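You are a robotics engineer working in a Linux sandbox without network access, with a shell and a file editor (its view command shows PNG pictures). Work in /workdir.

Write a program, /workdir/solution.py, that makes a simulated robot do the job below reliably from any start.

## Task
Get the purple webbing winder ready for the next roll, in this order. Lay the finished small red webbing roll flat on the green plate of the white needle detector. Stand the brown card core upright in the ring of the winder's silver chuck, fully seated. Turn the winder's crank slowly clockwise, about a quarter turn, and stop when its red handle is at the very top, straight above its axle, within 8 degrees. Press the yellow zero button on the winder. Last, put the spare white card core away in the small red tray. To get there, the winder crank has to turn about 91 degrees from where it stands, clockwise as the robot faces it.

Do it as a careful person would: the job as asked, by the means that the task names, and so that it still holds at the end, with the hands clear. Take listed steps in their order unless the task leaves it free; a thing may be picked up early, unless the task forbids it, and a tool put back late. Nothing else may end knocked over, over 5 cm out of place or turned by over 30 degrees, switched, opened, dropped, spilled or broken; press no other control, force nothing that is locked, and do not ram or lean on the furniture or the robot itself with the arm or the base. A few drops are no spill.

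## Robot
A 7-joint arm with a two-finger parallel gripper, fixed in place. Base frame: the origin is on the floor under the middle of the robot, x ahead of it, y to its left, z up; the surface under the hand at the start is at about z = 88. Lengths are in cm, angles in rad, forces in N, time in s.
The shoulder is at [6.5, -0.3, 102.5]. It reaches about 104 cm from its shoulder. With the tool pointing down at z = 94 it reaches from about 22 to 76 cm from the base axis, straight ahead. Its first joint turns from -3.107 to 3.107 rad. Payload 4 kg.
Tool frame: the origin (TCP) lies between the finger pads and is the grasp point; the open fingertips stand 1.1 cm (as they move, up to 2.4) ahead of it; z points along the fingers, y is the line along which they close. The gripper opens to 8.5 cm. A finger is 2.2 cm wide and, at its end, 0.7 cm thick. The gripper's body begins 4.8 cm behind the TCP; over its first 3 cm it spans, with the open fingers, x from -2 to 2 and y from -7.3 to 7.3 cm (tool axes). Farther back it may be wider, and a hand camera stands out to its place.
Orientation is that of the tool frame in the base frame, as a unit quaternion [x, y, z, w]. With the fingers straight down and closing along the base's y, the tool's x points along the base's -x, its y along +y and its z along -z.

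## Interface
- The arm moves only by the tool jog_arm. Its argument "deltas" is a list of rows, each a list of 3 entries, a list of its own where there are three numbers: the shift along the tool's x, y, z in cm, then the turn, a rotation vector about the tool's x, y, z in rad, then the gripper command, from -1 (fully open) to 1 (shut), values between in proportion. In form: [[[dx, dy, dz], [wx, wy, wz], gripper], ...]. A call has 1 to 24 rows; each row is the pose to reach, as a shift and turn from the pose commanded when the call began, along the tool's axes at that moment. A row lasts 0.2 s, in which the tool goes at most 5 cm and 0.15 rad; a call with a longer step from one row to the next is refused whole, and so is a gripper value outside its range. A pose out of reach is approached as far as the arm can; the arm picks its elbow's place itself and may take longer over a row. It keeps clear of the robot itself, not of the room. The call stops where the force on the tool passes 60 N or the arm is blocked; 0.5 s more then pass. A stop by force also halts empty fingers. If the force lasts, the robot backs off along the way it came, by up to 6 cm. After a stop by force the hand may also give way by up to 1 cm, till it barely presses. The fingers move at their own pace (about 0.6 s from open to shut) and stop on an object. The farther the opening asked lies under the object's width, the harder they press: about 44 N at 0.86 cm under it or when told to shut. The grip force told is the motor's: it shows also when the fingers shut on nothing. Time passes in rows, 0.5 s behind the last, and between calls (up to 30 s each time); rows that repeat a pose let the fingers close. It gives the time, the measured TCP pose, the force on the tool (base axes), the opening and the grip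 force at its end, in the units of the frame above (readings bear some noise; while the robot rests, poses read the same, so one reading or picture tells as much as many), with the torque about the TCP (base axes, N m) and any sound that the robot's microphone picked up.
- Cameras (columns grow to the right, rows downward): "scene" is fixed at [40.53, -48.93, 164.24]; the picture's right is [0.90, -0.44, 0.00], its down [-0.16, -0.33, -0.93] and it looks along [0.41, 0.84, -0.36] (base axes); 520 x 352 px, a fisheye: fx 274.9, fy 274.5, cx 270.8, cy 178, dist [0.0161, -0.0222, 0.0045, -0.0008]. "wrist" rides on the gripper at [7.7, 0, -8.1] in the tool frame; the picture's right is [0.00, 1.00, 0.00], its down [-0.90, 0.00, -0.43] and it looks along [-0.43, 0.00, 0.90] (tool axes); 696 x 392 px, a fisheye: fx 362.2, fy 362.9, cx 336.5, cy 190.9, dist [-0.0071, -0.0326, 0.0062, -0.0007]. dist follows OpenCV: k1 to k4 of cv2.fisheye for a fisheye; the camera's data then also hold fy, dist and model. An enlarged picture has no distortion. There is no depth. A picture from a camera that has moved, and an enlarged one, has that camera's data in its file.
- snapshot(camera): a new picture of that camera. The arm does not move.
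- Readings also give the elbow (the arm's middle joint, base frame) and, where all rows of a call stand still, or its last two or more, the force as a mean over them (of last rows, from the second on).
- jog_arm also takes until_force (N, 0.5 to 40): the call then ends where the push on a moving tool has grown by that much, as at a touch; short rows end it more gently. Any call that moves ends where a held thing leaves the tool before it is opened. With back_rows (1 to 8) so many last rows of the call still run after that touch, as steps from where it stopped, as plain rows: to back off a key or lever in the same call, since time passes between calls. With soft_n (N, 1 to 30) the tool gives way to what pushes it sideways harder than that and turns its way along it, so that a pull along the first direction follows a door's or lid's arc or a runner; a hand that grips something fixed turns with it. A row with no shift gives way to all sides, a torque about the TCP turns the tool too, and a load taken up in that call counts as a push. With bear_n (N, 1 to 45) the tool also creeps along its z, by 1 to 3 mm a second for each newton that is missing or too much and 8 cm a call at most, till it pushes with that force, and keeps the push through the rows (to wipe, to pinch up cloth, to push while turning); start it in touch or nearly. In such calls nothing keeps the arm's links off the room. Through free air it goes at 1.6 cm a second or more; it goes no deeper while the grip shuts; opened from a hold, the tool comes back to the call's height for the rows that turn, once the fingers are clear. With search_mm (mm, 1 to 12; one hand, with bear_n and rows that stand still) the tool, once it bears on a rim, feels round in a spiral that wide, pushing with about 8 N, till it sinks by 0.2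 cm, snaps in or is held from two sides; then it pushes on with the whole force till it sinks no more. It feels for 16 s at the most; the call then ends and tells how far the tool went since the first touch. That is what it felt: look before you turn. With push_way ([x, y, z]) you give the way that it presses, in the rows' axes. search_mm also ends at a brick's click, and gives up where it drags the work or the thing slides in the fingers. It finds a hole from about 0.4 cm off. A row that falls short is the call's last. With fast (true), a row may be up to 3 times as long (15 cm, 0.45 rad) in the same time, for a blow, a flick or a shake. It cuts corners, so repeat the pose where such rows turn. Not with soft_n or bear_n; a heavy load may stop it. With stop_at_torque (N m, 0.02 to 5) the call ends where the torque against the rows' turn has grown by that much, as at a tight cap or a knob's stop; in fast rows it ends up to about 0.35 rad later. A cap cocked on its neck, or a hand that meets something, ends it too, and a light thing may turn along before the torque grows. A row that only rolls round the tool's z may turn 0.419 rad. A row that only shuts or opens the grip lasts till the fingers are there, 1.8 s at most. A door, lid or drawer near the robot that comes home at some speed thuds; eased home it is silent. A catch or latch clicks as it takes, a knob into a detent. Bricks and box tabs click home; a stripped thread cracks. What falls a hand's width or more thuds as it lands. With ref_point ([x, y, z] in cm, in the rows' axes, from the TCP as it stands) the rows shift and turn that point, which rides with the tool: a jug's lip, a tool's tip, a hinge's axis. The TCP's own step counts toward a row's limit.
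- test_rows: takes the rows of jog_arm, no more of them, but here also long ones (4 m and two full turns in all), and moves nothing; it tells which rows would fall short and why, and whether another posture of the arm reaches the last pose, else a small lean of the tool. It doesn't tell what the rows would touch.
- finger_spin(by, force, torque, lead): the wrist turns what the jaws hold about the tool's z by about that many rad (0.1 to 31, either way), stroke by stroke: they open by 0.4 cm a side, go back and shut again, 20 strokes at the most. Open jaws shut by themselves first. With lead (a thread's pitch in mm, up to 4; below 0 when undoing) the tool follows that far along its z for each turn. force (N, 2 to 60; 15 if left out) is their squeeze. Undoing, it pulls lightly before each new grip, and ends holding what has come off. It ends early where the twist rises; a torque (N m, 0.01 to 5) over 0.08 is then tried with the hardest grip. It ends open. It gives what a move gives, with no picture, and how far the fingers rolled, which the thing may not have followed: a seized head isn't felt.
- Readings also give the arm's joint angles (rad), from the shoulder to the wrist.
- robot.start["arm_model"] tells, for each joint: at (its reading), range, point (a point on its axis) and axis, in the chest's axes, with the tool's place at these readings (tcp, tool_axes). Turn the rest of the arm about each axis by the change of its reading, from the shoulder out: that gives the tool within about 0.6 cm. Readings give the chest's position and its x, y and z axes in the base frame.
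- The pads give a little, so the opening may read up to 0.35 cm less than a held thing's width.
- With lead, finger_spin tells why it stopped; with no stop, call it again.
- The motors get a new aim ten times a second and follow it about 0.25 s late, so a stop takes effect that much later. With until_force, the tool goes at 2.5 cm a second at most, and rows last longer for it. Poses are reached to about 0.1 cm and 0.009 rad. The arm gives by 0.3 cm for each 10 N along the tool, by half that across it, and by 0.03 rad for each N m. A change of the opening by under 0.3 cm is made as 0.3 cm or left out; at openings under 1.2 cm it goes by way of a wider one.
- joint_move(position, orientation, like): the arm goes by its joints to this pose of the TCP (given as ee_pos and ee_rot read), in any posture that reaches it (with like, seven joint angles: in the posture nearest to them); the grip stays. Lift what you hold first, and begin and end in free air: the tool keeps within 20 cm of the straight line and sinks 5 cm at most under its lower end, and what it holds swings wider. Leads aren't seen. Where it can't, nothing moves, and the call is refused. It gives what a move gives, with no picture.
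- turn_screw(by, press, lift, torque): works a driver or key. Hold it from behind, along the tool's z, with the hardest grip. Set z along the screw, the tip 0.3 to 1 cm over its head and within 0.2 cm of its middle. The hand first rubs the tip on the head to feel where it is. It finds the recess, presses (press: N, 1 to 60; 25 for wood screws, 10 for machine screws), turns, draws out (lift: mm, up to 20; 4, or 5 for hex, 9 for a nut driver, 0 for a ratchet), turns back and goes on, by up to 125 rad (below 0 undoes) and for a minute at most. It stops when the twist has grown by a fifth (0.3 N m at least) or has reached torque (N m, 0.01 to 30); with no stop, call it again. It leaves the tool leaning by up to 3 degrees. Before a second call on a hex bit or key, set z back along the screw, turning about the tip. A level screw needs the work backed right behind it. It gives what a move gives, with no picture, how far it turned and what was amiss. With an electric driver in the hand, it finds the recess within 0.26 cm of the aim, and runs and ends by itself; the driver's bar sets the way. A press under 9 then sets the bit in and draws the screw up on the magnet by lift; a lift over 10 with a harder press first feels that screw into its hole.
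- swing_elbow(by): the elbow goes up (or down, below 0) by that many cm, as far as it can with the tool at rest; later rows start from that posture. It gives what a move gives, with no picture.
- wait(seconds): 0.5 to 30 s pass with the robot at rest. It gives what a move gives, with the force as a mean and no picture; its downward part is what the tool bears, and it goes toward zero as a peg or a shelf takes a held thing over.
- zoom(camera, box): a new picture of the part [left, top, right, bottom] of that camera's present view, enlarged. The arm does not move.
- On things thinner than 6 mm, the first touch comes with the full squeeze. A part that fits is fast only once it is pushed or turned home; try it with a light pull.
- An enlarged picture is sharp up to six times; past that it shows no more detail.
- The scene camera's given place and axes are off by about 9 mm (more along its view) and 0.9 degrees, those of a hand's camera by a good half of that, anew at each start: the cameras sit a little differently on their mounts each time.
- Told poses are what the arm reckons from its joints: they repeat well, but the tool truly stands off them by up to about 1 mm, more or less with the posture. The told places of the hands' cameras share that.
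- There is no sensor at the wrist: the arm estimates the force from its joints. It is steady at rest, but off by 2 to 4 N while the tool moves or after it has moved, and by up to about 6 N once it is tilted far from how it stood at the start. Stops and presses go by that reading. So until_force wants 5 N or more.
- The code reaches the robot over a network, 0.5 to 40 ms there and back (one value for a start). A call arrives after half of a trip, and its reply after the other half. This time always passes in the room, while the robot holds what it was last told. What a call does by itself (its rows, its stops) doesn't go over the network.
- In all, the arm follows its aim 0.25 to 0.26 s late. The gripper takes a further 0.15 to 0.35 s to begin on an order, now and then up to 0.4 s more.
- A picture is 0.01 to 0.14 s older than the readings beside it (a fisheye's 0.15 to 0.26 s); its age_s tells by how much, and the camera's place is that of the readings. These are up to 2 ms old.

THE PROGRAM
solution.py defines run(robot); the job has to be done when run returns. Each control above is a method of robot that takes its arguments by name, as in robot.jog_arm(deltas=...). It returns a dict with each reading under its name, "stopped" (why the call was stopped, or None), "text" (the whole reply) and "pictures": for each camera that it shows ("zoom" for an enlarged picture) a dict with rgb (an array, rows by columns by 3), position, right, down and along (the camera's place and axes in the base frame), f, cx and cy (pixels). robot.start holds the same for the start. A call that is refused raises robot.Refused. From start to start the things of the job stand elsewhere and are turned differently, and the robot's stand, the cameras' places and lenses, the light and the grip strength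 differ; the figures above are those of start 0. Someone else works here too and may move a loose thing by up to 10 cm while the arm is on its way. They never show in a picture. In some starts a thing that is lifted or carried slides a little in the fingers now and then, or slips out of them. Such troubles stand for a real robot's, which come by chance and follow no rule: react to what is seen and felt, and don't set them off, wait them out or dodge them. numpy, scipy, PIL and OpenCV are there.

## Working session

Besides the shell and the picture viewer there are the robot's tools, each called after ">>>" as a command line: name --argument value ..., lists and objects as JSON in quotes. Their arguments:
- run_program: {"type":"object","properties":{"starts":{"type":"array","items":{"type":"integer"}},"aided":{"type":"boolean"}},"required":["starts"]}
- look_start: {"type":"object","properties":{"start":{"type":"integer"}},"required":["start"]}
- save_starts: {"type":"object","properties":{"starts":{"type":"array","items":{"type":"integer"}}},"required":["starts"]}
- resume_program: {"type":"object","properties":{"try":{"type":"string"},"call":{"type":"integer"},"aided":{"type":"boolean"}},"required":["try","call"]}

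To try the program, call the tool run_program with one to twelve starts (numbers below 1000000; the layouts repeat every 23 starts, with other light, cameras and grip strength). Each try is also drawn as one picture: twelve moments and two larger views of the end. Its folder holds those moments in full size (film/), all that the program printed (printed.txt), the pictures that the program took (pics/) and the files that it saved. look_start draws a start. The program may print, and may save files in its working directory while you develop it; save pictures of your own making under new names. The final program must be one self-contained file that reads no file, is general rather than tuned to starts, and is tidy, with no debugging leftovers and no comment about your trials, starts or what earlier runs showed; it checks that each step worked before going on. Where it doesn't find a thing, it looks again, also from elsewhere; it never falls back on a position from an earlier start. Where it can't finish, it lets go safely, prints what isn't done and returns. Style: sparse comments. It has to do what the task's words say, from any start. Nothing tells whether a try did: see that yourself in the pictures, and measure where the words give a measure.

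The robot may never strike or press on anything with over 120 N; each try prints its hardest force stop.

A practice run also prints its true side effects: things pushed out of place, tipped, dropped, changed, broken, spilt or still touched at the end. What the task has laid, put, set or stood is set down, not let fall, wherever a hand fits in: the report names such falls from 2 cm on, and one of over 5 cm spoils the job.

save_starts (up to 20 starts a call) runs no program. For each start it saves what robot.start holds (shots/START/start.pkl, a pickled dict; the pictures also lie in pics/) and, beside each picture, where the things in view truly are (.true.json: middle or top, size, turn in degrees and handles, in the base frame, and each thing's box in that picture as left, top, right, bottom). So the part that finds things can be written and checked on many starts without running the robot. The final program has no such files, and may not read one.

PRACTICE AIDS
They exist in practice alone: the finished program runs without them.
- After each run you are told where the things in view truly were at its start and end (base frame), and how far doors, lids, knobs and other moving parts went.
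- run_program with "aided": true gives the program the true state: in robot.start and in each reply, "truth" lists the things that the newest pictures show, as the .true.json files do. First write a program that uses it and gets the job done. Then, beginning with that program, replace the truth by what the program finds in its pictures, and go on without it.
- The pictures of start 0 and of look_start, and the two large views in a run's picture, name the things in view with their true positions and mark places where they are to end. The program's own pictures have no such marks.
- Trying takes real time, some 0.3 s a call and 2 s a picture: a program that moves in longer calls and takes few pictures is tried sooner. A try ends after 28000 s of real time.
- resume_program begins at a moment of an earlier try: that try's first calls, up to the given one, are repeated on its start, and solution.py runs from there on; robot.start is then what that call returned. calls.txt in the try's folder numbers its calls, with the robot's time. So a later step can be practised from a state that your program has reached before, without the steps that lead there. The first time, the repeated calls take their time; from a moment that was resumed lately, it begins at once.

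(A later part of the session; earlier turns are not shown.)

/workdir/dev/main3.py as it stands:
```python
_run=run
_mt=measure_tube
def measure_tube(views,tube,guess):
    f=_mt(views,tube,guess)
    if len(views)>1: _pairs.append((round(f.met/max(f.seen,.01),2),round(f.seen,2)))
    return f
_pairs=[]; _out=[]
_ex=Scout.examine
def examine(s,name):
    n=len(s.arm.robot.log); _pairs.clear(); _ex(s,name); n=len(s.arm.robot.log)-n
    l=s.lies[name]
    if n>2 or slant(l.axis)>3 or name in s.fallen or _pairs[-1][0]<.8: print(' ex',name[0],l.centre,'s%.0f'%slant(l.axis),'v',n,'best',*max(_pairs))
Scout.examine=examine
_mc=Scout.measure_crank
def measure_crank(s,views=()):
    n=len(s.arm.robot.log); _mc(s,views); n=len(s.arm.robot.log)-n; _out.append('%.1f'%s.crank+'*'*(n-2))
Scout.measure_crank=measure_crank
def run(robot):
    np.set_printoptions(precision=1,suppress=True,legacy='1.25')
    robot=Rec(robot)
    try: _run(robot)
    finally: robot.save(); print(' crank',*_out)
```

```bash
cd /workdir && ls && wc -l src/*.py && cat build.sh && cat src/*.py > solution.py && wc solution.py && awk 'length>120' solution.py | head
```

```text
build.sh
chk.py
dev
mont.py
pics
runs
shots
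show_truth.py
showlog.py
solution.py
src
start0
t1.py
t10.py
t11.py
t2.py
t3.py
t4.py
t5.py
t6.py
t7.py
t8.py
t9.py
v
  187 src/10_base.py
  304 src/20_view.py
  190 src/25_find.py
  107 src/28_room.py
  127 src/30_arm.py
  671 src/40_job.py
 1586 total
#!/bin/bash
# usage: build.sh [inject-settings]
cd /workdir
if [ -n "$1" ]; then (cat src/*.py dev/rec.py dev/main3.py dev/main4.py; echo "$1") > solution.py; else cat src/*.py dev/rec.py dev/main3.py > solution.py; fi
python -c "import solution"
 1586  9053 76168 solution.py
```

```bash
cd /workdir && cat src/10_base.py src/20_view.py
```

```text
"""Ready the webbing winder: roll off, fresh core on, crank up, counter zeroed, spare core away.

Lengths are in cm and angles in degrees. Things are found with the hand camera; the sizes below
describe the things themselves, with heights counted from the bench top.
"""
from collections import namedtuple
from contextlib import suppress
from functools import partial
from itertools import chain, islice, product

import cv2
import numpy as np
from scipy.ndimage import map_coordinates
from scipy.optimize import least_squares
from scipy.spatial.transform import Rotation as Rot

UP = np.array([0.0, 0.0, 1.0])
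BENCH = 88.0

Tube = namedtuple("Tube", "outer inner height")
CORE = Tube(2.61, 1.94, 5.5)
ROLL = Tube(5.47, 1.9, 2.5)
RED, BROWN, WHITE, TRAY, CRANK = "red roll", "brown core", "white core", "red tray", "crank"
TUBES = {RED: ROLL, BROWN: CORE, WHITE: CORE}
TRAY_SIZE = np.array([15.0, 10.0, 5.5])
TRAY_WALL = 0.35
PLATE_TOP, PANEL_HEIGHT = 6.3, 14.0
CLUTTER_TOP = 7.0

# The winder's own frame lies on the bench under the chuck, with x toward the zero button.
PLATTER_RADIUS, PLATTER_TOP = 5.93, 11.4
RING_INNER, RING_OUTER, RING_TOP = 3.17, 3.84, 12.6
BUTTON, BUTTON_X, BUTTON_TOP = Tube(1.14, 0, 0.4), 15.0, 16.9
HANDLE, HANDLE_X = Tube(1.3, 0, 7.8), -13.6
HUB, HUB_X = Tube(1.8, 0, 1.8), -8.7
CRANK_ARM, CRANK_ARM_X = Tube(1.2, 0, 0.8), -9.2
AXLE_HEIGHT, CRANK_LENGTH = 9.5, 6.0
BENCH_FRONT = -31.0
WINDER_BOXES = [
    ((-10.0, -11.3, 0), (47.0, 11.3, 2.0)),
    ((-7.6, -6.6, 0), (7.6, 6.6, 11.0)),
    ((10.0, -4.8, 0), (18.5, 4.8, 16.2)),
    ((3.8, -7.0, 11.0), (20.0, -4.2, 15.8)),
    ((20.0, -10.5, 0), (46.0, 10.5, 18.0)),
]

CAMERA_PLACE = np.array([7.7, 0.0, -8.1])
CAMERA_GAZE = np.array([-0.43, 0.0, 0.903])
PAD_EDGES = [((1.0, 4.45, 0.87), (1.0, 4.8, 0.87)), ((0.6, 4.245, 1.08), (-0.6, 4.245, 1.08)),
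             ((-1.045, 4.245, 0.4), (-1.045, 4.245, -2.0)), ((1.1, 4.84, 0.7), (1.1, 4.84, 0.3))]
FULLY_OPEN = 8.5
HOVER = 6.7
HANDLE_LAG = 1.0  # the pads give, so the handle trails the hand
EDGE_POINTS = 72


class Failed(Exception):
    """The job cannot go on."""


class Mishap(Failed):
    """A step went wrong, but may be tried again."""


class NoWay(Mishap):
    """A move would not be clear or within reach."""


Lie = namedtuple("Lie", "centre axis")
Edge = namedtuple("Edge", "points outward shows dark_inside", defaults=(True, False))


class Fit(namedtuple("Fit", "x seen met")):
    def good(self, least_seen, least_met):
        return self.seen >= least_seen and self.met >= least_met * self.seen


class Pose(namedtuple("Pose", "pos axes")):
    def shifted(self, by):
        return Pose(self.pos + by, self.axes)

    def carry(self, points):
        return self.pos + points @ self.axes.T


def turn(axis, degrees):
    c, s = np.cos(np.radians(degrees)), np.sin(np.radians(degrees))
    return np.roll([[1, 0, 0], [0, c, -s], [0, s, c]], "xyz".index(axis), (0, 1))


def hand(yaw, tilt, lean=0.0):
    """Tool axes: fingers down, the camera's side toward yaw, the tips tilted that way."""
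    return turn("z", yaw) @ turn("y", -tilt) @ turn("x", lean) * [1, -1, -1]


def wrap(degrees):
    return (degrees + 180) % 360 - 180


def heading(degrees):
    a = np.radians(degrees)
    return np.stack([np.cos(a), np.sin(a), np.zeros_like(a)], -1)


def direction(vector):
    return np.degrees(np.arctan2(vector[1], vector[0]))


def at_height(point, z):
    return np.array([point[0], point[1], z], float)


def apart(a, b):
    return float(np.hypot(a[0] - b[0], a[1] - b[1]))


def unit(vector):
    return vector / np.linalg.norm(vector)


def slant(axis):
    return np.degrees(np.arccos(min(abs(axis[2]), 1.0)))


def alike(a, b, cm, degrees):
    return np.linalg.norm(a.centre - b.centre) < cm and abs(a.axis @ b.axis) > np.cos(np.radians(degrees))


def upright_to(axis):
    """The least rotation that takes the vertical to the axis."""
    x, y, z = axis
    k = 1 / max(1 + z, 1e-9)
    return np.array([[1 - k * x * x, -k * x * y, x], [-k * x * y, 1 - k * y * y, y], [-x, -y, z]])


def circle(centre, radius, axis=UP, n=48):
    return centre + radius * heading(np.arange(n) * 360 / n) @ upright_to(axis).T


def cylinder(tube, lie, n=32):
    return np.vstack([circle(lie.centre + s * lie.axis * tube.height / 2, tube.outer, lie.axis, n) for s in (-1, 1)])


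def rim(centre, radius, axis=UP):
    outward = circle(0, 1, axis, EDGE_POINTS)
    return Edge(centre + radius * outward, outward)


def box_corners(foot, yaw, size):
    corners = np.array([[x, y, z] for x in (-0.5, 0.5) for y in (-0.5, 0.5) for z in (0, 1)])
    return foot + (corners * size) @ turn("z", yaw).T


def tip_reach(opening):
    """How far the fingertips stand ahead of the TCP."""
    return np.sqrt(5.75 ** 2 - (opening / 2 - 0.57) ** 2) - 3.3


def finger_parts(opening):
    """The links of both fingers in the tool frame, each as (ball centres, ball radius)."""
    y, z = opening / 2, tip_reach(opening)
    swing = np.arctan2(z + 3.3, y - 0.57) - np.arctan2(4.4, 3.7) - 0.13
    knuckle = (3.06 + 3.18 * np.cos(swing), -8.35 + 3.18 * np.sin(swing))
    inner, outer = (y + 0.75, z - 4.45), (y + 2.55, z - 5.1)
    bars = [((y + 0.38, z - 0.38), (y + 0.38, z - 3.5), 0.38, 1.1),
            ((y + 0.6, z - 1.5), (y + 0.7, z - 3.8), 0.55, 1.1),
            (inner, outer, 0.6, 1.4), (outer, knuckle, 0.65, 1.4), (inner, (1.3, -7.75), 0.6, 1.95)]
    parts = []
    for side in (-1, 1):
        for a, b, radius, half in bars:
            n = int(apart(a, b) / 0.9) + 2
            parts.append((np.array([[x, side * p[0], p[1]] for p in np.linspace(a, b, n)
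                                    for x in (radius - half, 0, half - radius)]), radius))
    return parts


def hand_balls(opening):
    """Fingers, gripper body, camera and wrist as rows of x, y, z, radius in the tool frame."""
    body = [[0, 0, -10.2, 3.9], [0, 0, -13, 4.2], [0, 0, -17, 4.5], [0, 0, -22, 4.5], [0, 0, -27, 4.7],
            [0, 0, -31, 5.5], [-4.6, 0, -7.6, 2.2], [-4.6, 0, -9.2, 2.2], [8.3, 0, -9.2, 2.1],
            [5.5, 0, -11, 1.3], [6, 2.5, -15.5, 2.6], [6, -2.5, -15.5, 2.6]]
    return np.vstack([np.c_[p, np.full(len(p), r)] for p, r in finger_parts(opening)] + [body])


def tube_balls(tube, lie):
    ends = cylinder(Tube(tube.outer - 0.3, 0, tube.height - 0.6), lie, int(7 * tube.outer))
    return np.c_[ends, np.full(len(ends), 0.3)]


def grow(mask, radius):
    """Dilate a mask by so many pixels, or erode it if the radius is negative."""
    disc = cv2.getStructuringElement(cv2.MORPH_ELLIPSE, (2 * abs(radius) + 1,) * 2)
    return (cv2.dilate if radius > 0 else cv2.erode)(mask.astype(np.uint8), disc) > 0


def colour_mask(rgb, name):
    hsv = cv2.cvtColor(cv2.GaussianBlur(rgb, (0, 0), 0.7).astype(np.float32) / 255, cv2.COLOR_RGB2HSV)
    hue, sat, val = np.moveaxis(hsv, -1, 0)
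    centre, width, least_sat, least_val = {"red": (0, 13, 0.4, 0.1), "yellow": (55, 19, 0.33, 0.4),
                                           "green": (158, 30, 0.3, 0.15), "brown": (28, 13, 0.27, 0.05)}[name]
    glare = np.interp(val, (0.85, 1), (1, 0.65))  # it washes colours out
    return (abs(wrap(hue - centre)) < width) & (sat > glare * least_sat) & (val > least_val)


def tint(rgb):
    """How warm and how yellowish colours are, whatever their brightness."""
    return np.log(rgb + 1.0) @ [[1, -2], [0, 3], [-1, -1]]


def blobs(mask, least):
    """The mask's connected parts of at least so many pixels, largest first."""
    _, labels, stats, _ = cv2.connectedComponentsWithStats(mask.astype(np.uint8))
    areas = stats[1:, cv2.CC_STAT_AREA]
    return [labels == i + 1 for i in np.argsort(-areas) if areas[i] >= least]


class View:
    """A picture of the hand camera; mount corrects the camera's told place (shift, turn; tool axes)."""

    def __init__(self, picture, tool, opening, mount):
        self.picture, self.tool, self.opening = picture, tool, opening
        self.rgb = np.ascontiguousarray(picture["rgb"], np.uint8)
        self.smooth = cv2.GaussianBlur(self.rgb.astype(np.float32), (0, 0), 0.7)
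        self.focal = np.array([picture["f"], picture.get("fy", picture["f"])], float)
        self.middle = np.array([picture["cx"], picture["cy"]], float)
        self.angles = np.linspace(0, 1.35, 700)
        if picture.get("model") == "fisheye":
            self.radii = self.angles * np.polyval([*picture["dist"][::-1], 1], self.angles ** 2)
        else:
            self.radii = np.tan(self.angles)
        self.remount(mount)

    def placed(self, mount):
        told = np.array([self.picture[k] for k in ("right", "down", "along")], float).T
        return (np.array(self.picture["position"], float) + self.tool.axes @ mount[:3],
                Rot.from_rotvec(self.tool.axes @ mount[3:]).as_matrix() @ told)

    def remount(self, mount):
        self.pos, self.axes = self.placed(mount)
        self.clear = ~grow(grow(self.rgb.max(-1) < 6, -4), 8)
        self.clear[:2] = self.clear[-2:] = self.clear[:, :2] = self.clear[:, -2:] = False
        for points, radius in finger_parts(self.opening):
            self.hide(self.tool.carry(points), radius + (0.2 if mount.any() else 0.9))

    def hide(self, points, margin):
        self.clear &= ~self.cover(points, margin)

    def cover(self, points, margin=0.0):
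        """The pixels that the convex body with these corners takes up."""
        hull = cv2.convexHull(np.round(self.project(points)).astype(np.int32))
        mask = cv2.fillConvexPoly(np.zeros(self.rgb.shape[:2], np.uint8), hull, 1)
        if margin:
            cv2.polylines(mask, [hull], True, 1, int(2 * margin / self.pixel_size(points.mean(0))) + 1)
        return mask > 0

    def pixel_size(self, point):
        return np.linalg.norm(point - self.pos) / self.focal[0]

    def project(self, points, mount=None):
        pos, axes = (self.pos, self.axes) if mount is None else self.placed(mount)
        v = (np.asarray(points, float) - pos) @ axes
        r = np.maximum(np.hypot(v[..., 0], v[..., 1]), 1e-9)
        bent = np.interp(np.arctan2(r, v[..., 2]), self.angles, self.radii)
        return self.middle + self.focal * v[..., :2] * (bent / r)[..., None]

    def straighten(self, points):
        """Like project, for a lens without distortion."""
        v = (points - self.pos) @ self.axes
        return self.focal[0] * v[:, :2] / np.maximum(v[:, 2:], 0.1)

    def on_level(self, pixels, z, mount=None):
        """Where the pixels' rays meet the height z."""
        pos, axes = (self.pos, self.axes) if mount is None else self.placed(mount)
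        m = (np.asarray(pixels, float) - self.middle) / self.focal
        r = np.maximum(np.linalg.norm(m, axis=-1), 1e-9)
        t = np.interp(r, self.radii, self.angles)
        rays = np.concatenate([m * (np.sin(t) / r)[..., None], np.cos(t)[..., None]], -1) @ axes.T
        return pos + rays * ((z - pos[2]) / np.minimum(rays[..., 2], -1e-3))[..., None]

    def read(self, pixels, image=None):
        """Colours (or values of image) at a 2-d array of pixels, and which of them are in clear view."""
        uv = np.asarray(pixels, np.float32)
        values = cv2.remap(self.smooth if image is None else image, uv, None, cv2.INTER_LINEAR)
        return values, cv2.remap(self.clear.astype(np.uint8), uv, None, cv2.INTER_NEAREST) > 0

    def flatten(self, grid, image=None):
        return self.read(self.project(grid), image)

    def sees(self, points):
        return self.flatten(np.atleast_2d(points)[None])[1][0]


def level_grid(centre, half, step):
    offsets = np.arange(-half, half + step / 2, step)
    x, y = np.meshgrid(offsets, offsets, indexing="ij")
    return np.asarray(centre, float) + np.stack([x, y, np.zeros_like(x)], -1)


def grain(rgb):
    grey = np.log(rgb.mean(-1) + 10)
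    return cv2.GaussianBlur(grey, (0, 0), 1) - cv2.GaussianBlur(grey, (0, 0), 8)


def bareness(a, b, point):
    """How well two views agree on the bench's grain behind the point: near 1 where nothing is in the way."""
    likenesses = []
    for view in (a, b):
        grid = level_grid(view.on_level(view.project(point), BENCH), 2.3, 0.1)
        first, second = (grain(each.flatten(grid)[0]) for each in (a, b))
        likenesses.append(cv2.matchTemplate(first, second[4:-4, 4:-4], cv2.TM_CCOEFF_NORMED).max())
    return max(likenesses)


def grain_matches(a, b, grid):
    """Pixels of two views that show the same spots of the bench's grain."""
    patch, search = 14, 22
    flats = []
    for view in (a, b):
        rgb, seen = view.flatten(grid)
        wood = grow(grow(colour_mask(rgb.astype(np.uint8), "brown"), 8), -8)
        flats.append((grain(rgb), seen & wood))
    usable = grow(flats[0][1] & flats[1][1], -patch)
    edge = patch + search + 1
    usable[:edge] = usable[-edge:] = usable[:, :edge] = usable[:, -edge:] = False
    spots = cv2.goodFeaturesToTrack(flats[0][0], 150, 0.01, 10, mask=usable.astype(np.uint8), blockSize=15)
    here, there = [], []
    for j, i in np.zeros((0, 2), int) if spots is None else spots[:, 0].astype(int):
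        likeness = cv2.matchTemplate(flats[1][0][i - edge:i + edge + 1, j - edge:j + edge + 1],
                                     flats[0][0][i - patch:i + patch + 1, j - patch:j + patch + 1],
                                     cv2.TM_CCOEFF_NORMED)
        u, v = np.unravel_index(likeness.argmax(), likeness.shape)
        if likeness[u, v] > 0.75 and 0 < min(u, v) and max(u, v) < len(likeness) - 1:
            shift = [k - search - 1 + (c[0] - c[2]) / min(2 * (c[0] + c[2] - 2 * c[1]), -1e-9)
                     for k, c in ((u, likeness[u - 1:u + 2, v]), (v, likeness[u, v - 1:v + 2]))]
            here.append(grid[i, j])
            there.append(grid[i, j] + np.array([*shift, 0]) * (grid[1, 0, 0] - grid[0, 0, 0]))
    return a.project(np.reshape(here, (-1, 3))), b.project(np.reshape(there, (-1, 3)))


def finger_outline(views):
    """Each pixel's signed distance from the open fingers: they alone are without colour in every view."""
    chroma = np.max([np.ptp(view.smooth, axis=-1) for view in views], 0)
    fingers = (chroma < 0.5 * np.median(chroma)).astype(np.uint8)
    out, inside = (cv2.distanceTransform(mask, cv2.DIST_L2, 5) for mask in (1 - fingers, fingers))
    return cv2.GaussianBlur(out - inside, (0, 0), 0.8)


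def calibrate(views, centre):
    """The camera's mount error that fits the fingers' outline and makes the views agree on the grain.

    Also returns whether it does so well.
    """
    mount, grid = np.zeros(6), level_grid(at_height(centre, BENCH), 42, 0.16)
    outline, pad = finger_outline(views), np.vstack([np.linspace(a, b, 6) for a, b in PAD_EDGES])
    pads = views[0].tool.carry(np.vstack([pad, pad * [1, -1, 1]]))

    def pad_gaps(x):
        return map_coordinates(outline, views[0].project(pads, x)[:, ::-1].T, order=1, mode="nearest")

    def grain_gaps(x):
        return np.vstack([a.on_level(p, BENCH, x) - b.on_level(q, BENCH, x) for a, b, p, q in pairs])[:, :2]

    for stages in (((0, 0.4), (0.05, 0.4)), ((0.15, 0.4), (0.15, 0.1))):
        pairs = [(a, b, *grain_matches(a, b, grid)) for i, a in enumerate(views) for b in views[:i]]
        for weight, scale in stages:
            mount = least_squares(lambda x: np.r_[grain_gaps(x).ravel(), weight * pad_gaps(x), 0.1 * x[:3], 5 * x[3:]],
                                  mount, loss="cauchy", f_scale=scale, x_scale=[1, 1, 1, 0.02, 0.02, 0.02]).x
        for view in views:
            view.remount(mount)
    agreeing = (np.linalg.norm(grain_gaps(mount), axis=1) < 0.3).sum()
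    return mount, agreeing > 40 and np.median(abs(pad_gaps(mount))) < 2


def hull_distance(corners, points):
    """Signed distance of 2-d points from the convex hull of the corners."""
    hull = corners[cv2.convexHull(corners.astype(np.float32), returnPoints=False).ravel()]
    edges = np.roll(hull, -1, 0) - hull
    normals = edges[:, ::-1] * [1, -1] / np.maximum(np.linalg.norm(edges, axis=1, keepdims=True), 1e-9)
    return (points @ normals.T - (hull * normals).sum(1)).max(1)


def fit_outline(shown, body, guesses):
    """Fit the convex body(x) to coloured patches, given as (view, patch) pairs.

    Returns x and the shares of the body's outline that are in view and that run along a patch's border.
    """
    borders = []
    for view, patch in shown:
        contours = cv2.findContours(patch.astype(np.uint8), cv2.RETR_EXTERNAL, cv2.CHAIN_APPROX_NONE)[0]
        pixels = np.vstack([c[:, 0] for c in contours] + [np.zeros((0, 2), int)])
        pixels = pixels[grow(view.clear, -1)[pixels[:, 1], pixels[:, 0]]]
        if len(pixels) < 15:
            return Fit(np.array(guesses[0], float), 0.0, 0.0)
        borders.append((view, view.straighten(view.on_level(pixels, view.pos[2] - 10))))

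    def misses(x):
        corners = body(x)
        return np.concatenate([hull_distance(view.straighten(corners), border[::2]) + 0.5 for view, border in borders])

    fits = []
    for x in guesses:
        for scale in (6, 1.5):
            fit = least_squares(misses, x, loss="cauchy", f_scale=scale, x_scale="jac", max_nfev=25)
            x = fit.x
        fits.append(fit)
    x = min(fits, key=lambda fit: fit.cost).x
    corners, shares = body(x), []
    for view, border in borders:
        ring = corners[cv2.convexHull(view.straighten(corners).astype(np.float32), returnPoints=False).ravel()]
        outline = np.vstack([np.linspace(a, b, int(np.linalg.norm(b - a) / 0.3) + 1, endpoint=False)
                             for a, b in zip(ring, np.roll(ring, -1, 0))])
        seen = view.sees(outline)
        gaps = np.linalg.norm(view.straighten(outline)[:, None] - border, axis=-1).min(1)
        shares.append([seen.mean(), (seen & (gaps < max(2.5, 0.3 / view.pixel_size(corners.mean(0))))).mean()])
    return Fit(x, *np.mean(shares, 0))


def trace(view, edge, reach):
    """Along an expected edge: the strongest one within reach, its normal, and where it is found and in view."""
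    steps = np.linspace(-reach, reach, 33)
    pixels = view.project(edge.points[:, None] + steps[:, None] * edge.outward[:, None])
    rgb, seen = view.read(pixels)
    seen = seen.all(1) & edge.shows
    slope = np.gradient(np.log(rgb + 25), axis=1)
    slope = slope.mean(-1) if edge.dark_inside else np.linalg.norm(slope, axis=-1) / np.sqrt(3)
    slope = cv2.GaussianBlur(slope, (5, 3), 0) * (1 - 0.4 * (steps / reach) ** 2)
    best, rows = slope.argmax(1), np.arange(len(pixels))
    stride = pixels[:, 17] - pixels[:, 16]
    length = np.maximum(np.linalg.norm(stride, axis=1), 1e-9)
    found = seen & (best > 0) & (best < 32) & (slope[rows, best] > 0.008 * length)
    return pixels[rows, best], stride / length[:, None], found, seen


def fit_edges(views, edges, x, reaches=(0.55, 0.4, 0.3)):
    """Fit the expected edges(x, eye) to those in the views; returns like fit_outline."""
    def misses(x):
        return np.concatenate([
            ((view.project(edge.points) - pixels) * normal).sum(1)[found]
            * min(1.0, view.pixel_size(edge.points[0]) / 0.08)
            for view, row in zip(views, traces) for edge, (pixels, normal, found, _) in zip(edges(x, view.pos), row)])

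    x = np.array(x, float)
    for reach in reaches:
        expected = [edges(x, view.pos) for view in views]
        traces = [[trace(view, edge, reach) for edge in row] for view, row in zip(views, expected)]
        gaps = misses(x)
        if len(gaps) < 20:
            return Fit(x, 0.0, 0.0)
        slopes = np.array([misses(x + 0.01 * d) - gaps for d in np.eye(len(x))]) / 0.01
        step = np.zeros(len(x))
        for scale in reach * np.array([12, 6, 4, 3, 3]):
            weighted = slopes / (1 + ((gaps + step @ slopes) / scale) ** 2)
            step = -np.linalg.solve(weighted @ slopes.T + 8 * np.eye(len(x)), weighted @ gaps)
        x = x + step
    total = sum(np.sum(edge.shows * np.ones(EDGE_POINTS)) for row in expected for edge in row)
    return Fit(x, sum(seen.sum() for row in traces for *_, seen in row) / total, (abs(misses(x)) < 1).sum() / total)


def ring_scores(view, grid, axis):
    """For each point of a grid: by how much nearly all of a core's end face there outshines its hole."""
    bright = np.log(view.smooth.mean(-1) + 15)
    u, v = circle(np.zeros(3), 1.0, axis, 4)[:2]
    middle, along_u, along_v = [p.astype(np.float32) for p in (
        view.project(grid), *((view.project(grid + w) - view.project(grid - w)) / 2 for w in (u, v)))]
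    rises = []
    for c, s, _ in heading(np.arange(0, 360, 18)):
        (hole, a), (face, b) = [view.read(middle + float(r * c) * along_u + float(r * s) * along_v, bright)
                                for r in (CORE.inner - 0.4, (CORE.inner + CORE.outer) / 2)]
        rises.append(np.where(a & b, face - hole, 9))
    rises = np.sort(rises, 0)
    count = (rises < 9).sum(0)
    sight = view.pos - grid
    facing = sight @ axis > 0.35 * np.linalg.norm(sight, axis=-1)
    return np.where(facing & (count >= 11), np.take_along_axis(rises, count[None] // 4, 0)[0], -9)


def lump_scores(view, grid):
    """For each point of a grid: how fully sharp edges enclose a plain patch of a core's size round it."""
    step = grid[1, 0, 0] - grid[0, 0, 0]
    rgb, seen = view.flatten(grid)
    slope = np.linalg.norm(np.gradient(np.log(rgb + 25), axis=(0, 1)), axis=(0, 3))
    sharp = (slope - cv2.GaussianBlur(slope, (0, 0), 0.6 / step)).clip(0, 0.03) / 0.03 * seen
    radii = np.linalg.norm(level_grid([0, 0, 0], 4, step), axis=-1)
    ring, disc = (part / part.sum() for part in (abs(radii - CORE.outer - 0.5) < step, radii < CORE.outer - 0.7))
    return (cv2.filter2D(cv2.dilate(sharp, np.ones((round(1.4 / step),) * 2)), -1, ring)
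            - cv2.filter2D(4 * sharp + ~seen, -1, disc))


def peaks(scores, least, most):
    tops = np.argwhere((scores >= cv2.dilate(scores, np.ones((11, 11)))) & (scores > least))
    return sorted(map(tuple, tops), key=lambda p: -scores[p])[:most]
```

```bash
cd /workdir && cat src/25_find.py src/28_room.py src/30_arm.py
```

```text
def patches(view, colour, z, least, most):
    """Patches of a colour, each with its points at the height z, whose area there lies in the range."""
    for patch in blobs(colour_mask(view.rgb, colour) & view.clear, 20):
        points = view.on_level(np.argwhere(patch)[:, ::-1], z)[:, :2].astype(np.float32)
        if least < cv2.contourArea(cv2.convexHull(points)) < most and apart(points.mean(0), view.pos) < 70:
            yield patch, points


def best_fit(fits, least_seen, least_met):
    return max((fit for fit in fits if fit.good(least_seen, least_met)), key=lambda fit: fit.met, default=None)


def find_roll(view, z):
    """The roll, lying flat with its middle at the height z."""
    def body(x):
        return cylinder(ROLL._replace(outer=x[2]), Lie(at_height(x, z), UP))

    fits = [fit_outline([(view, patch)], body, [[*points.mean(0), ROLL.outer]])
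            for patch, points in patches(view, "red", z, 45, 220)]
    fit = best_fit([fit for fit in fits if abs(fit.x[2] - ROLL.outer + 0.1) < 0.5], 0.5, 0.7)
    return fit and Lie(at_height(fit.x, z), UP)


def find_tray(view):
    """The tray's foot and yaw."""
    def body(x):
        return box_corners(at_height(x, BENCH), x[2], TRAY_SIZE)

    fits = []
    for patch, points in patches(view, "red", BENCH + TRAY_SIZE[2] / 2, 70, 450):
        middle, _, yaw = cv2.minAreaRect(points)
        fits.append(fit_outline([(view, patch)], body, [[*middle, yaw + k] for k in (0, 45, 90, 135)]))
    fit = best_fit(fits, 0.55, 0.8)
    return fit and (at_height(fit.x, BENCH), fit.x[2])


def find_plate(view):
    """The middle, yaw and size of what shows of the green plate; its x points away from the robot."""
    for _, points in patches(view, "green", BENCH + PLATE_TOP, 450, 1400):
        (x, y), size, yaw = cv2.minAreaRect(points)
        quarters = round((direction([x, y]) - yaw) / 90)
        if min(size) > 18 and max(size) < 45:
            return np.array([x, y, BENCH + PLATE_TOP]), yaw + 90 * quarters, np.roll(size, quarters)
    return None


def find_button(view, chuck):
    """The top of the yellow button behind the chuck, whose foot on the bench is given."""
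    top = chuck[2] + BUTTON_TOP

    def body(x):
        return cylinder(BUTTON, Lie(at_height(x, top - BUTTON.height), UP))

    def on_winder(middle):
        _, green, blue = view.flatten(circle(at_height(middle, top - 0.5), 2.6)[None])[0][0].T
        return (abs(apart(middle, chuck) - BUTTON_X) < 2 and (middle - chuck[:2]) @ chuck[:2] > 0
                and (blue > 0.93 * green).mean() > 0.6)

    fit = best_fit([fit_outline([(view, patch)], body, [points.mean(0)])
                    for patch, points in patches(view, "yellow", top, 2, 9) if on_winder(points.mean(0))], 0.8, 0.7)
    return fit and at_height(fit.x, top)


def find_chuck(view, near):
    """The foot of the bare chuck's axis on the bench."""
    def rims(x, eye):
        return [rim(x + top * UP, radius) for radius, top in (
            (PLATTER_RADIUS, PLATTER_TOP), (RING_OUTER, RING_TOP), (RING_INNER, RING_TOP))]

    fits = [fit_edges([view], rims, start, (0.35, 0.25, 0.25)) for start in (near, *circle(near, 0.5, n=6))]
    fit = best_fit([fit for fit in fits if abs(fit.x[2] - near[2]) < 0.7], 0.7, 0.55)
    return fit and at_height(fit.x, near[2])


def find_handle(views, winder):
    """The crank's angle, clockwise from the robot's left, from two views or more."""
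    def body(x):
        return cylinder(HANDLE, Lie(winder.handle(*x), winder.axes[:, 0]))

    reds = [colour_mask(view.rgb, "red") & view.clear for view in views]
    covers = {angle: [view.cover(body([angle])) for view in views] for angle in range(-90, 270, 10)}
    likely = sorted(covers, key=lambda a: -sum((r & c).sum() / (c.sum() + 50) for r, c in zip(reds, covers[a])))
    fits = [fit_outline([(view, red & grow(cover, 8)) for view, red, cover in zip(views, reds, covers[angle])],
                        body, [[angle, HANDLE_X, CRANK_LENGTH]]) for angle in likely[:4]]
    fit = best_fit([fit for fit in fits if abs(fit.x[2] - CRANK_LENGTH) < 0.8], 0.6, 0.6)
    return fit and float(fit.x[0])


def tube_edges(tube, lie, eye):
    """The inner and outer rim of the end that faces the eye, then the rest of the tube's outline."""
    axis = lie.axis * np.copysign(1, (eye - lie.centre) @ lie.axis)
    near = lie.centre + tube.height / 2 * axis
    facing, aside = unit(eye - near) @ axis, np.cross(axis, eye - near) + 1e-9
    frame = np.array([np.cross(unit(aside), axis), unit(aside), axis])
    visible = np.degrees(np.arccos(min(tube.outer / np.linalg.norm(aside), 1)))

    def flank(outward):
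        """How wide the tube's side looks next to these points of the rim."""
        return tube.height * (outward @ (eye - near) - tube.outer) / np.linalg.norm(eye - near)

    t = np.linspace(-0.9, 0.9, EDGE_POINTS // 4)
    ones = np.ones(len(t))
    near_rim = 180 + t * (180 - visible) if facing > 0 else t * visible
    angles = np.r_[near_rim, t * visible, ones * visible, -ones * visible]
    radial, heights = heading(angles) @ frame, np.r_[ones, -ones, t, t] * tube.height / 2
    points = lie.centre + tube.outer * radial + heights[:, None] * axis
    outward = np.cross(np.vstack([np.cross(axis, radial[:2 * len(t)]), [axis] * 2 * len(t)]), eye - points)
    # the roll's face does not stand out against its side, so only its outline counts
    least, most = (0.7, np.inf) if tube == CORE else (0.1, 0.1)
    shows = np.r_[ones * facing < 0.3, flank(radial[len(t):2 * len(t)]) > least, np.r_[ones, ones] * facing < 0.8]
    hole, face = rim(near, tube.inner, axis), rim(near, tube.outer, axis)
    return [hole._replace(shows=facing >= 0.3, dark_inside=tube == CORE),
            face._replace(shows=(facing >= 0.3) & (flank(face.outward) <= most)),
            Edge(points, outward / np.linalg.norm(outward, axis=1, keepdims=True), shows)]


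def core_kind(view, lie, wood):
    """Which core shows there, if any; wood is the bench's tint."""
    hole, face = tube_edges(CORE, lie, view.pos)[:2]
    lying = slant(lie.axis) > 60
    card = rim(lie.centre, 1.2, unit(view.pos - lie.centre)).points if lying else (hole.points + face.points) / 2
    rgb, seen = view.flatten(np.stack([card, hole.points - 0.4 * hole.outward]))
    if seen.all(0).mean() < 0.4:
        return None
    card, inside = rgb[:, seen.all(0)] + 1
    colour = np.median(card, 0)
    if np.median(abs(np.log(card / colour)).max(1)) > 0.28 or not lying and np.median(np.log(card / inside)) < 0.5:
        return None
    warmer = (tint(colour) - wood)[0]
    return BROWN if -0.33 < warmer < 0.15 else WHITE if -1 < warmer < 0 else None


def find_cores(view, z, wood):
    """The cores that stand with their middles at the height z, as (kind, lie), the clearest first."""
    grid = level_grid(view.on_level(view.middle, z + CORE.height / 2), 42, 0.3)
    found = []
    for spot in peaks(ring_scores(view, grid, UP), 0.1, 8):
        fit = fit_edges([view], lambda x, eye: tube_edges(CORE, Lie(at_height(x, z), UP), eye)[:2], grid[spot][:2])
        lie = Lie(at_height(fit.x, z), UP)
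        kind = fit.good(0.45, 0.66) and core_kind(view, lie, wood)
        if kind:
            found.append((fit.met, kind, lie))
    return [(kind, lie) for _, kind, lie in sorted(found, key=lambda f: -f[0])]


def nudged(lie, x):
    return Lie(lie.centre + x[:3], upright_to(lie.axis) @ unit(np.r_[x[3:], 5]))


def measure_tube(views, tube, guess):
    """Fit a tube's whole lie to views that show it near the guess."""
    def edges(x, eye):
        return tube_edges(tube, nudged(guess, x), eye)

    # a core's outer rim is left out of the wide search: from afar it is easily taken for the inner one
    rough = fit_edges(views, lambda x, eye: edges(x, eye)[::2 if tube == CORE else 1], np.zeros(5), (0.9, 0.8, 0.6))
    starts = [np.zeros(5), rough.x] if rough.good(0.3, 0.4) else [np.zeros(5)]
    fit = max((fit_edges(views, edges, x, (0.45, 0.35, 0.3)) for x in starts), key=lambda fit: fit.met)
    return fit._replace(x=nudged(guess, fit.x))


def roll_guesses(view):
    """Rough lies of whatever looks like the roll, at any height and slant."""
    for patch, _ in patches(view, "red", BENCH + 8, 25, 400):
        guess = Lie(view.on_level(np.argwhere(patch).mean(0)[::-1], BENCH + 8), UP)
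        for lean in (np.zeros(3), *circle(0, 4.5, n=4)):
            fit = fit_outline([(view, patch)], lambda x: cylinder(ROLL, nudged(guess, x)), [[0, 0, 0, *lean[:2]]])
            if fit.good(0.4, 0.6):
                yield nudged(guess, fit.x)


def core_guesses(view):
    """Rough lies of whatever looks like a core, standing or leaning at any height, or on its side."""
    def grid_at(height, step):
        return level_grid(view.on_level(view.middle, BENCH + height), view.pos[2] - BENCH - height, step)

    axes = [UP, *(unit(UP + lean) for lean in circle(0, 0.55, n=6))]
    for height in (6, 12, 17):
        grid = grid_at(height, 0.35)
        scores = np.array([ring_scores(view, grid, axis) for axis in axes])
        for i, j in peaks(scores.max(0), 0.25, 3):
            for k in {0, *np.argsort(-scores[:, i, j])[:2]}:
                yield Lie(grid[i, j] - CORE.height / 2 * axes[k], axes[k])
    for height in (3, 14):
        grid = grid_at(height, 0.16)
        for spot in peaks(lump_scores(view, grid), 0.6, 10):
            for yaw in range(0, 180, 30):
                yield Lie(grid[spot], heading(yaw))


def outside(gaps):
    """Signed distance from a body, given the signed gaps along its square directions."""
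    return np.linalg.norm(np.maximum(gaps, 0), axis=-1) + np.minimum(gaps.max(-1), 0)


def box_solid(origin, yaw, low, high):
    axes, middle, half = turn("z", yaw), np.add(high, low) / 2, np.subtract(high, low) / 2
    return lambda points: outside(abs((points - origin) @ axes - middle) - half)


def rod_solid(centre, axis, radius, length):
    def distance(points):
        along = (points - centre) @ axis
        across = np.linalg.norm(points - centre - along[..., None] * axis, axis=-1)
        return outside(np.stack([across - radius, abs(along) - length / 2], -1))
    return distance


def tray_solids(foot, yaw):
    x, y, z = TRAY_SIZE / [2, 2, 1]
    t = TRAY_WALL
    return [box_solid(foot, yaw, low, high) for low, high in (
        ((-x, -y, 0), (x, y, t)), ((-x, -y, 0), (t - x, y, z)), ((x - t, -y, 0), (x, y, z)),
        ((-x, -y, 0), (x, t - y, z)), ((-x, y - t, 0), (x, y, z)))]


def detector_solids(middle, yaw, size):
    x, y = size / 2 + 2.5
    return [box_solid(middle, yaw, (-x, -y, -PLATE_TOP), (x, y, 0)),
            box_solid(middle, yaw, (x - 2.5, -y, -PLATE_TOP), (x + 15, y, PANEL_HEIGHT))]


class Winder:
    def __init__(self, chuck, button):
        self.chuck, self.button, self.yaw = chuck, button, direction(button - chuck)
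        self.axes = turn("z", self.yaw)
        self.seat = chuck + (PLATTER_TOP + CORE.height / 2) * UP

    def point(self, local):
        return self.chuck + self.axes @ local

    def inland(self, points):
        """How far the points lie behind the bench's front edge."""
        return (points - self.chuck) @ self.axes[:, 0] - BENCH_FRONT

    def handle(self, angle, x=HANDLE_X, reach=CRANK_LENGTH):
        return self.point(turn("x", angle) @ [x, reach, 0] + AXLE_HEIGHT * UP)

    def solids(self):
        return [box_solid(self.chuck, self.yaw, *box) for box in WINDER_BOXES] + [
            rod_solid(self.chuck + top / 2 * UP, UP, radius, top)
            for radius, top in ((PLATTER_RADIUS, PLATTER_TOP), (RING_OUTER, RING_TOP))]

    def crank_parts(self, angle):
        """The handle, then the crank's hub and arm, as pairs of shape and lie."""
        parts = [(HANDLE, HANDLE_X, CRANK_LENGTH), (HUB, HUB_X, 0)]
        parts += [(CRANK_ARM, CRANK_ARM_X, reach) for reach in np.linspace(2, CRANK_LENGTH, 5)]
        return [(shape, Lie(self.handle(angle, x, reach), self.axes[:, 0])) for shape, x, reach in parts]


class Room:
    """What the hand has to keep off: named solids, and whatever hides the bench's wood."""

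    STEP = 0.5

    def __init__(self, middle, wood):
        self.grid, self.wood = level_grid(at_height(middle, BENCH), 80, self.STEP), wood
        self.free = np.zeros(self.grid.shape[:2], bool)
        self.solids = {"bench": [lambda points: points[..., 2] - BENCH], "clutter": [self.clutter]}
        self.mark_free(self.free)

    def mark_free(self, cells):
        self.free = self.free | cells
        self.gaps = self.STEP * cv2.distanceTransform(
            grow(grow(self.free, 3), -3).astype(np.uint8), cv2.DIST_L2, cv2.DIST_MASK_PRECISE)

    def gap(self, points):
        cells = np.round((points - self.grid[0, 0])[..., :2] / self.STEP).astype(int).clip(0, len(self.grid) - 1)
        return self.gaps[cells[..., 0], cells[..., 1]]

    def clutter(self, points):
        return outside(np.stack([self.gap(points) - self.STEP, points[..., 2] - BENCH - CLUTTER_TOP], -1))

    def note(self, view):
        bare = colour_mask(view.rgb, "brown") & ((tint(view.smooth) - self.wood)[..., 1] < 0.15)
        bare, seen = view.flatten(self.grid, bare.astype(np.uint8))
        near = np.linalg.norm(self.grid - view.pos, axis=-1) < 65
        self.mark_free(grow(grow((bare > 0) & seen & near, -2), 2))

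    def put(self, name, solids):
        self.solids[name] = solids
        self.mark_free(np.min([solid(self.grid) for solid in solids], 0) < 1.8)

    def distance(self, points, but=()):
        return np.min([solid(points) for name, solids in self.solids.items() if name not in but
                       for solid in solids], 0)

    def hidden(self, points, eye, but):
        """The share of the points that something hides from the eye."""
        rays = points + np.linspace(0.04, 0.8, 25)[:, None, None] * (eye - points)
        return (self.distance(rays, but).min(0) < 0).mean()

    def clearance(self, balls, poses, but=()):
        """The least gap that these balls, riding on the tool, leave over the poses."""
        return (self.distance(np.stack([pose.carry(balls[:, :3]) for pose in poses]), but) - balls[:, 3]).min()


class Arm:
    """Moves the tool through poses, each a pair of position and axes in the base frame."""

    def __init__(self, robot):
        self.robot, self.now, self.opening = robot, robot.start, FULLY_OPEN
        model = robot.start["arm_model"]
        joints = np.array(model["point"])
        self.shoulder = np.array(robot.start["chest position"]) + [*joints[0, :2], joints[1, 2]]
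        self.links = np.linalg.norm(np.diff([*joints[[1, 3, 5]], model["tcp"]], axis=0), axis=1)

    @property
    def pose(self):
        return Pose(np.array(self.now["ee_pos"], float), Rot.from_quat(self.now["ee_rot"]).as_matrix())

    def bearing(self, point):
        return direction(point[:2] - self.shoulder[:2])

    def posture(self, pose, slack=0.0):
        """Joint angles that reach the pose with the elbow up and some slack to the limits, or None."""
        upper, fore, tool = self.links
        to_wrist = pose.pos - tool * pose.axes[:, 2] - self.shoulder
        far = np.linalg.norm(to_wrist)
        if not 26 + slack < far < upper + fore - 0.8 - slack or np.hypot(*to_wrist[:2]) < 12 + slack:
            return None
        q1 = np.arctan2(to_wrist[1], to_wrist[0])
        q2 = np.arccos(to_wrist[2] / far) - np.arccos((upper ** 2 + far ** 2 - fore ** 2) / (2 * upper * far))
        q4 = np.pi - np.arccos((upper ** 2 + fore ** 2 - far ** 2) / (2 * upper * fore))
        wrist = turn("y", -np.degrees(q2 + q4)) @ turn("z", -np.degrees(q1)) @ pose.axes * [-1, -1, 1]
        q5, q6, q7 = (-np.arctan2(wrist[1, 2], wrist[0, 2]), np.arccos(np.clip(wrist[2, 2], -1, 1)),
                      -np.arctan2(wrist[2, 1], -wrist[2, 0]))
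        if min(2.0 - abs(q5), q6 - 0.25, 1.99 - q6, 2.85 - abs(q7)) > 0.04 * slack:
            return [float(q) for q in (q1, q2, 0, q4, q5, q6, q7)]
        return None

    def reaches(self, poses):
        return all(self.posture(pose) for pose in poses)

    def within_reach(self, pose):
        """The pose, shifted toward or away from the robot and, failing that, turned as far as the arm needs."""
        r, bearing, z, *angles = self.polar(pose)
        for share in np.linspace(0, 1, 6):
            eased = (1 - share) * np.array(angles) + [0, 35 * share, 0]
            for shift in sorted(range(-20, 21), key=abs):
                near = self.from_polar(r + shift, bearing, z, *eased)
                if self.posture(near, 1.0):
                    return near
        return pose

    def polar(self, pose):
        """Reach, bearing and height; then, counted from the bearing, the roll and the tilts ahead and aside."""
        bearing = self.bearing(pose.pos)
        axes = turn("z", -bearing) @ pose.axes
        tilting = upright_to(-axes[:, 2])
        aside, back, _ = Rot.from_matrix(tilting).as_rotvec(degrees=True)
        return np.array([apart(pose.pos, self.shoulder), bearing, pose.pos[2],
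                         direction(axes[:, 0] @ tilting), -back, aside])

    def from_polar(self, r, bearing, z, roll, ahead, aside):
        tilting = Rot.from_rotvec([aside, -ahead, 0], degrees=True).as_matrix()
        return Pose(at_height(self.shoulder + r * heading(bearing), z), turn("z", bearing) @ tilting @ hand(roll, 0))

    def between(self, first, last, step=3.0):
        """Rows from one pose to another, on an arc round the arm's first joint."""
        a, b = self.polar(first), self.polar(last)
        d = b - a
        length = np.linalg.norm([d[0], np.radians(d[1]) * max(a[0], b[0]), d[2]])
        n = int(max(length / step, (abs(d[1]) + abs(d[3]) + np.hypot(*d[4:])) / 8)) + 1
        return [self.from_polar(*row) for row in np.linspace(a, b, n + 1)[1:]]

    def call(self, control, **arguments):
        try:
            self.now = control(**arguments)
        except self.robot.Refused as refusal:
            raise NoWay(f"a move was refused ({refusal})") from refusal

    def follow(self, poses, **options):
        """Returns whether the tool got to the last pose without a stop."""
        grip = float(np.clip(1 - 2 * self.opening / FULLY_OPEN, -1, 1))
        while poses:
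            pos, axes = self.pose
            poses = self.between(self.pose, poses[0]) + poses[1:]
            batch, poses = poses[:24], poses[24:]
            self.call(self.robot.jog_arm, **options, deltas=[
                [(axes.T @ (p - pos)).tolist(), Rot.from_matrix(axes.T @ r).as_rotvec().tolist(), grip]
                for p, r in batch])
            if self.now["stopped"] or np.linalg.norm(self.pose.pos - batch[-1].pos) > 1.5:
                return False
        return True

    def move(self, pose, step=3.0, **options):
        return self.follow(self.between(self.pose, pose, step), **options)

    def swing(self, pose):
        self.call(self.robot.joint_move, position=pose.pos.tolist(), like=self.posture(pose),
                  orientation=Rot.from_matrix(pose.axes).as_quat().tolist())

    def raise_elbow(self):
        """The elbow drifts aside and down as the hand turns; bring it back up."""
        posture = self.posture(self.pose)
        sag = self.shoulder[2] + self.links[0] * np.cos(posture[1]) - self.now["elbow"][2] if posture else 0
        if sag > 2:
            self.call(self.robot.swing_elbow, by=float(sag))

    def twisted(self):
        return abs(self.now["joint angles"][2]) > 1.3

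    def grip(self, opening):
        self.opening = opening
        self.follow([self.pose] * 2)
        return self.now["grip_width"]

    def holds(self, width):
        """Whether the fingers press on something of about that width."""
        return (self.now["gripper_force"] > 2 and -0.4 < self.now["grip_width"] - width < 1
                and "left the tool" not in str(self.now["stopped"]))

    def look(self, mount):
        self.follow([self.pose])  # a picture is older than its readings, so the arm has to be at rest
        return View(self.robot.snapshot(camera="wrist")["pictures"]["wrist"], self.pose, self.now["grip_width"], mount)

    def viewpoint(self, target, distance, yaw, tilt):
        """A pose from which the camera looks at the target; yaw counts from the target's bearing."""
        turns = [hand(self.bearing(target) + yaw, tilt - steeper) for steeper in range(0, 30, 4)]
        poses = [Pose(target - axes @ (CAMERA_PLACE + distance * CAMERA_GAZE), axes) for axes in turns]
        return next((pose for pose in poses if self.posture(pose, 1.0)), None) or self.within_reach(poses[0])
```

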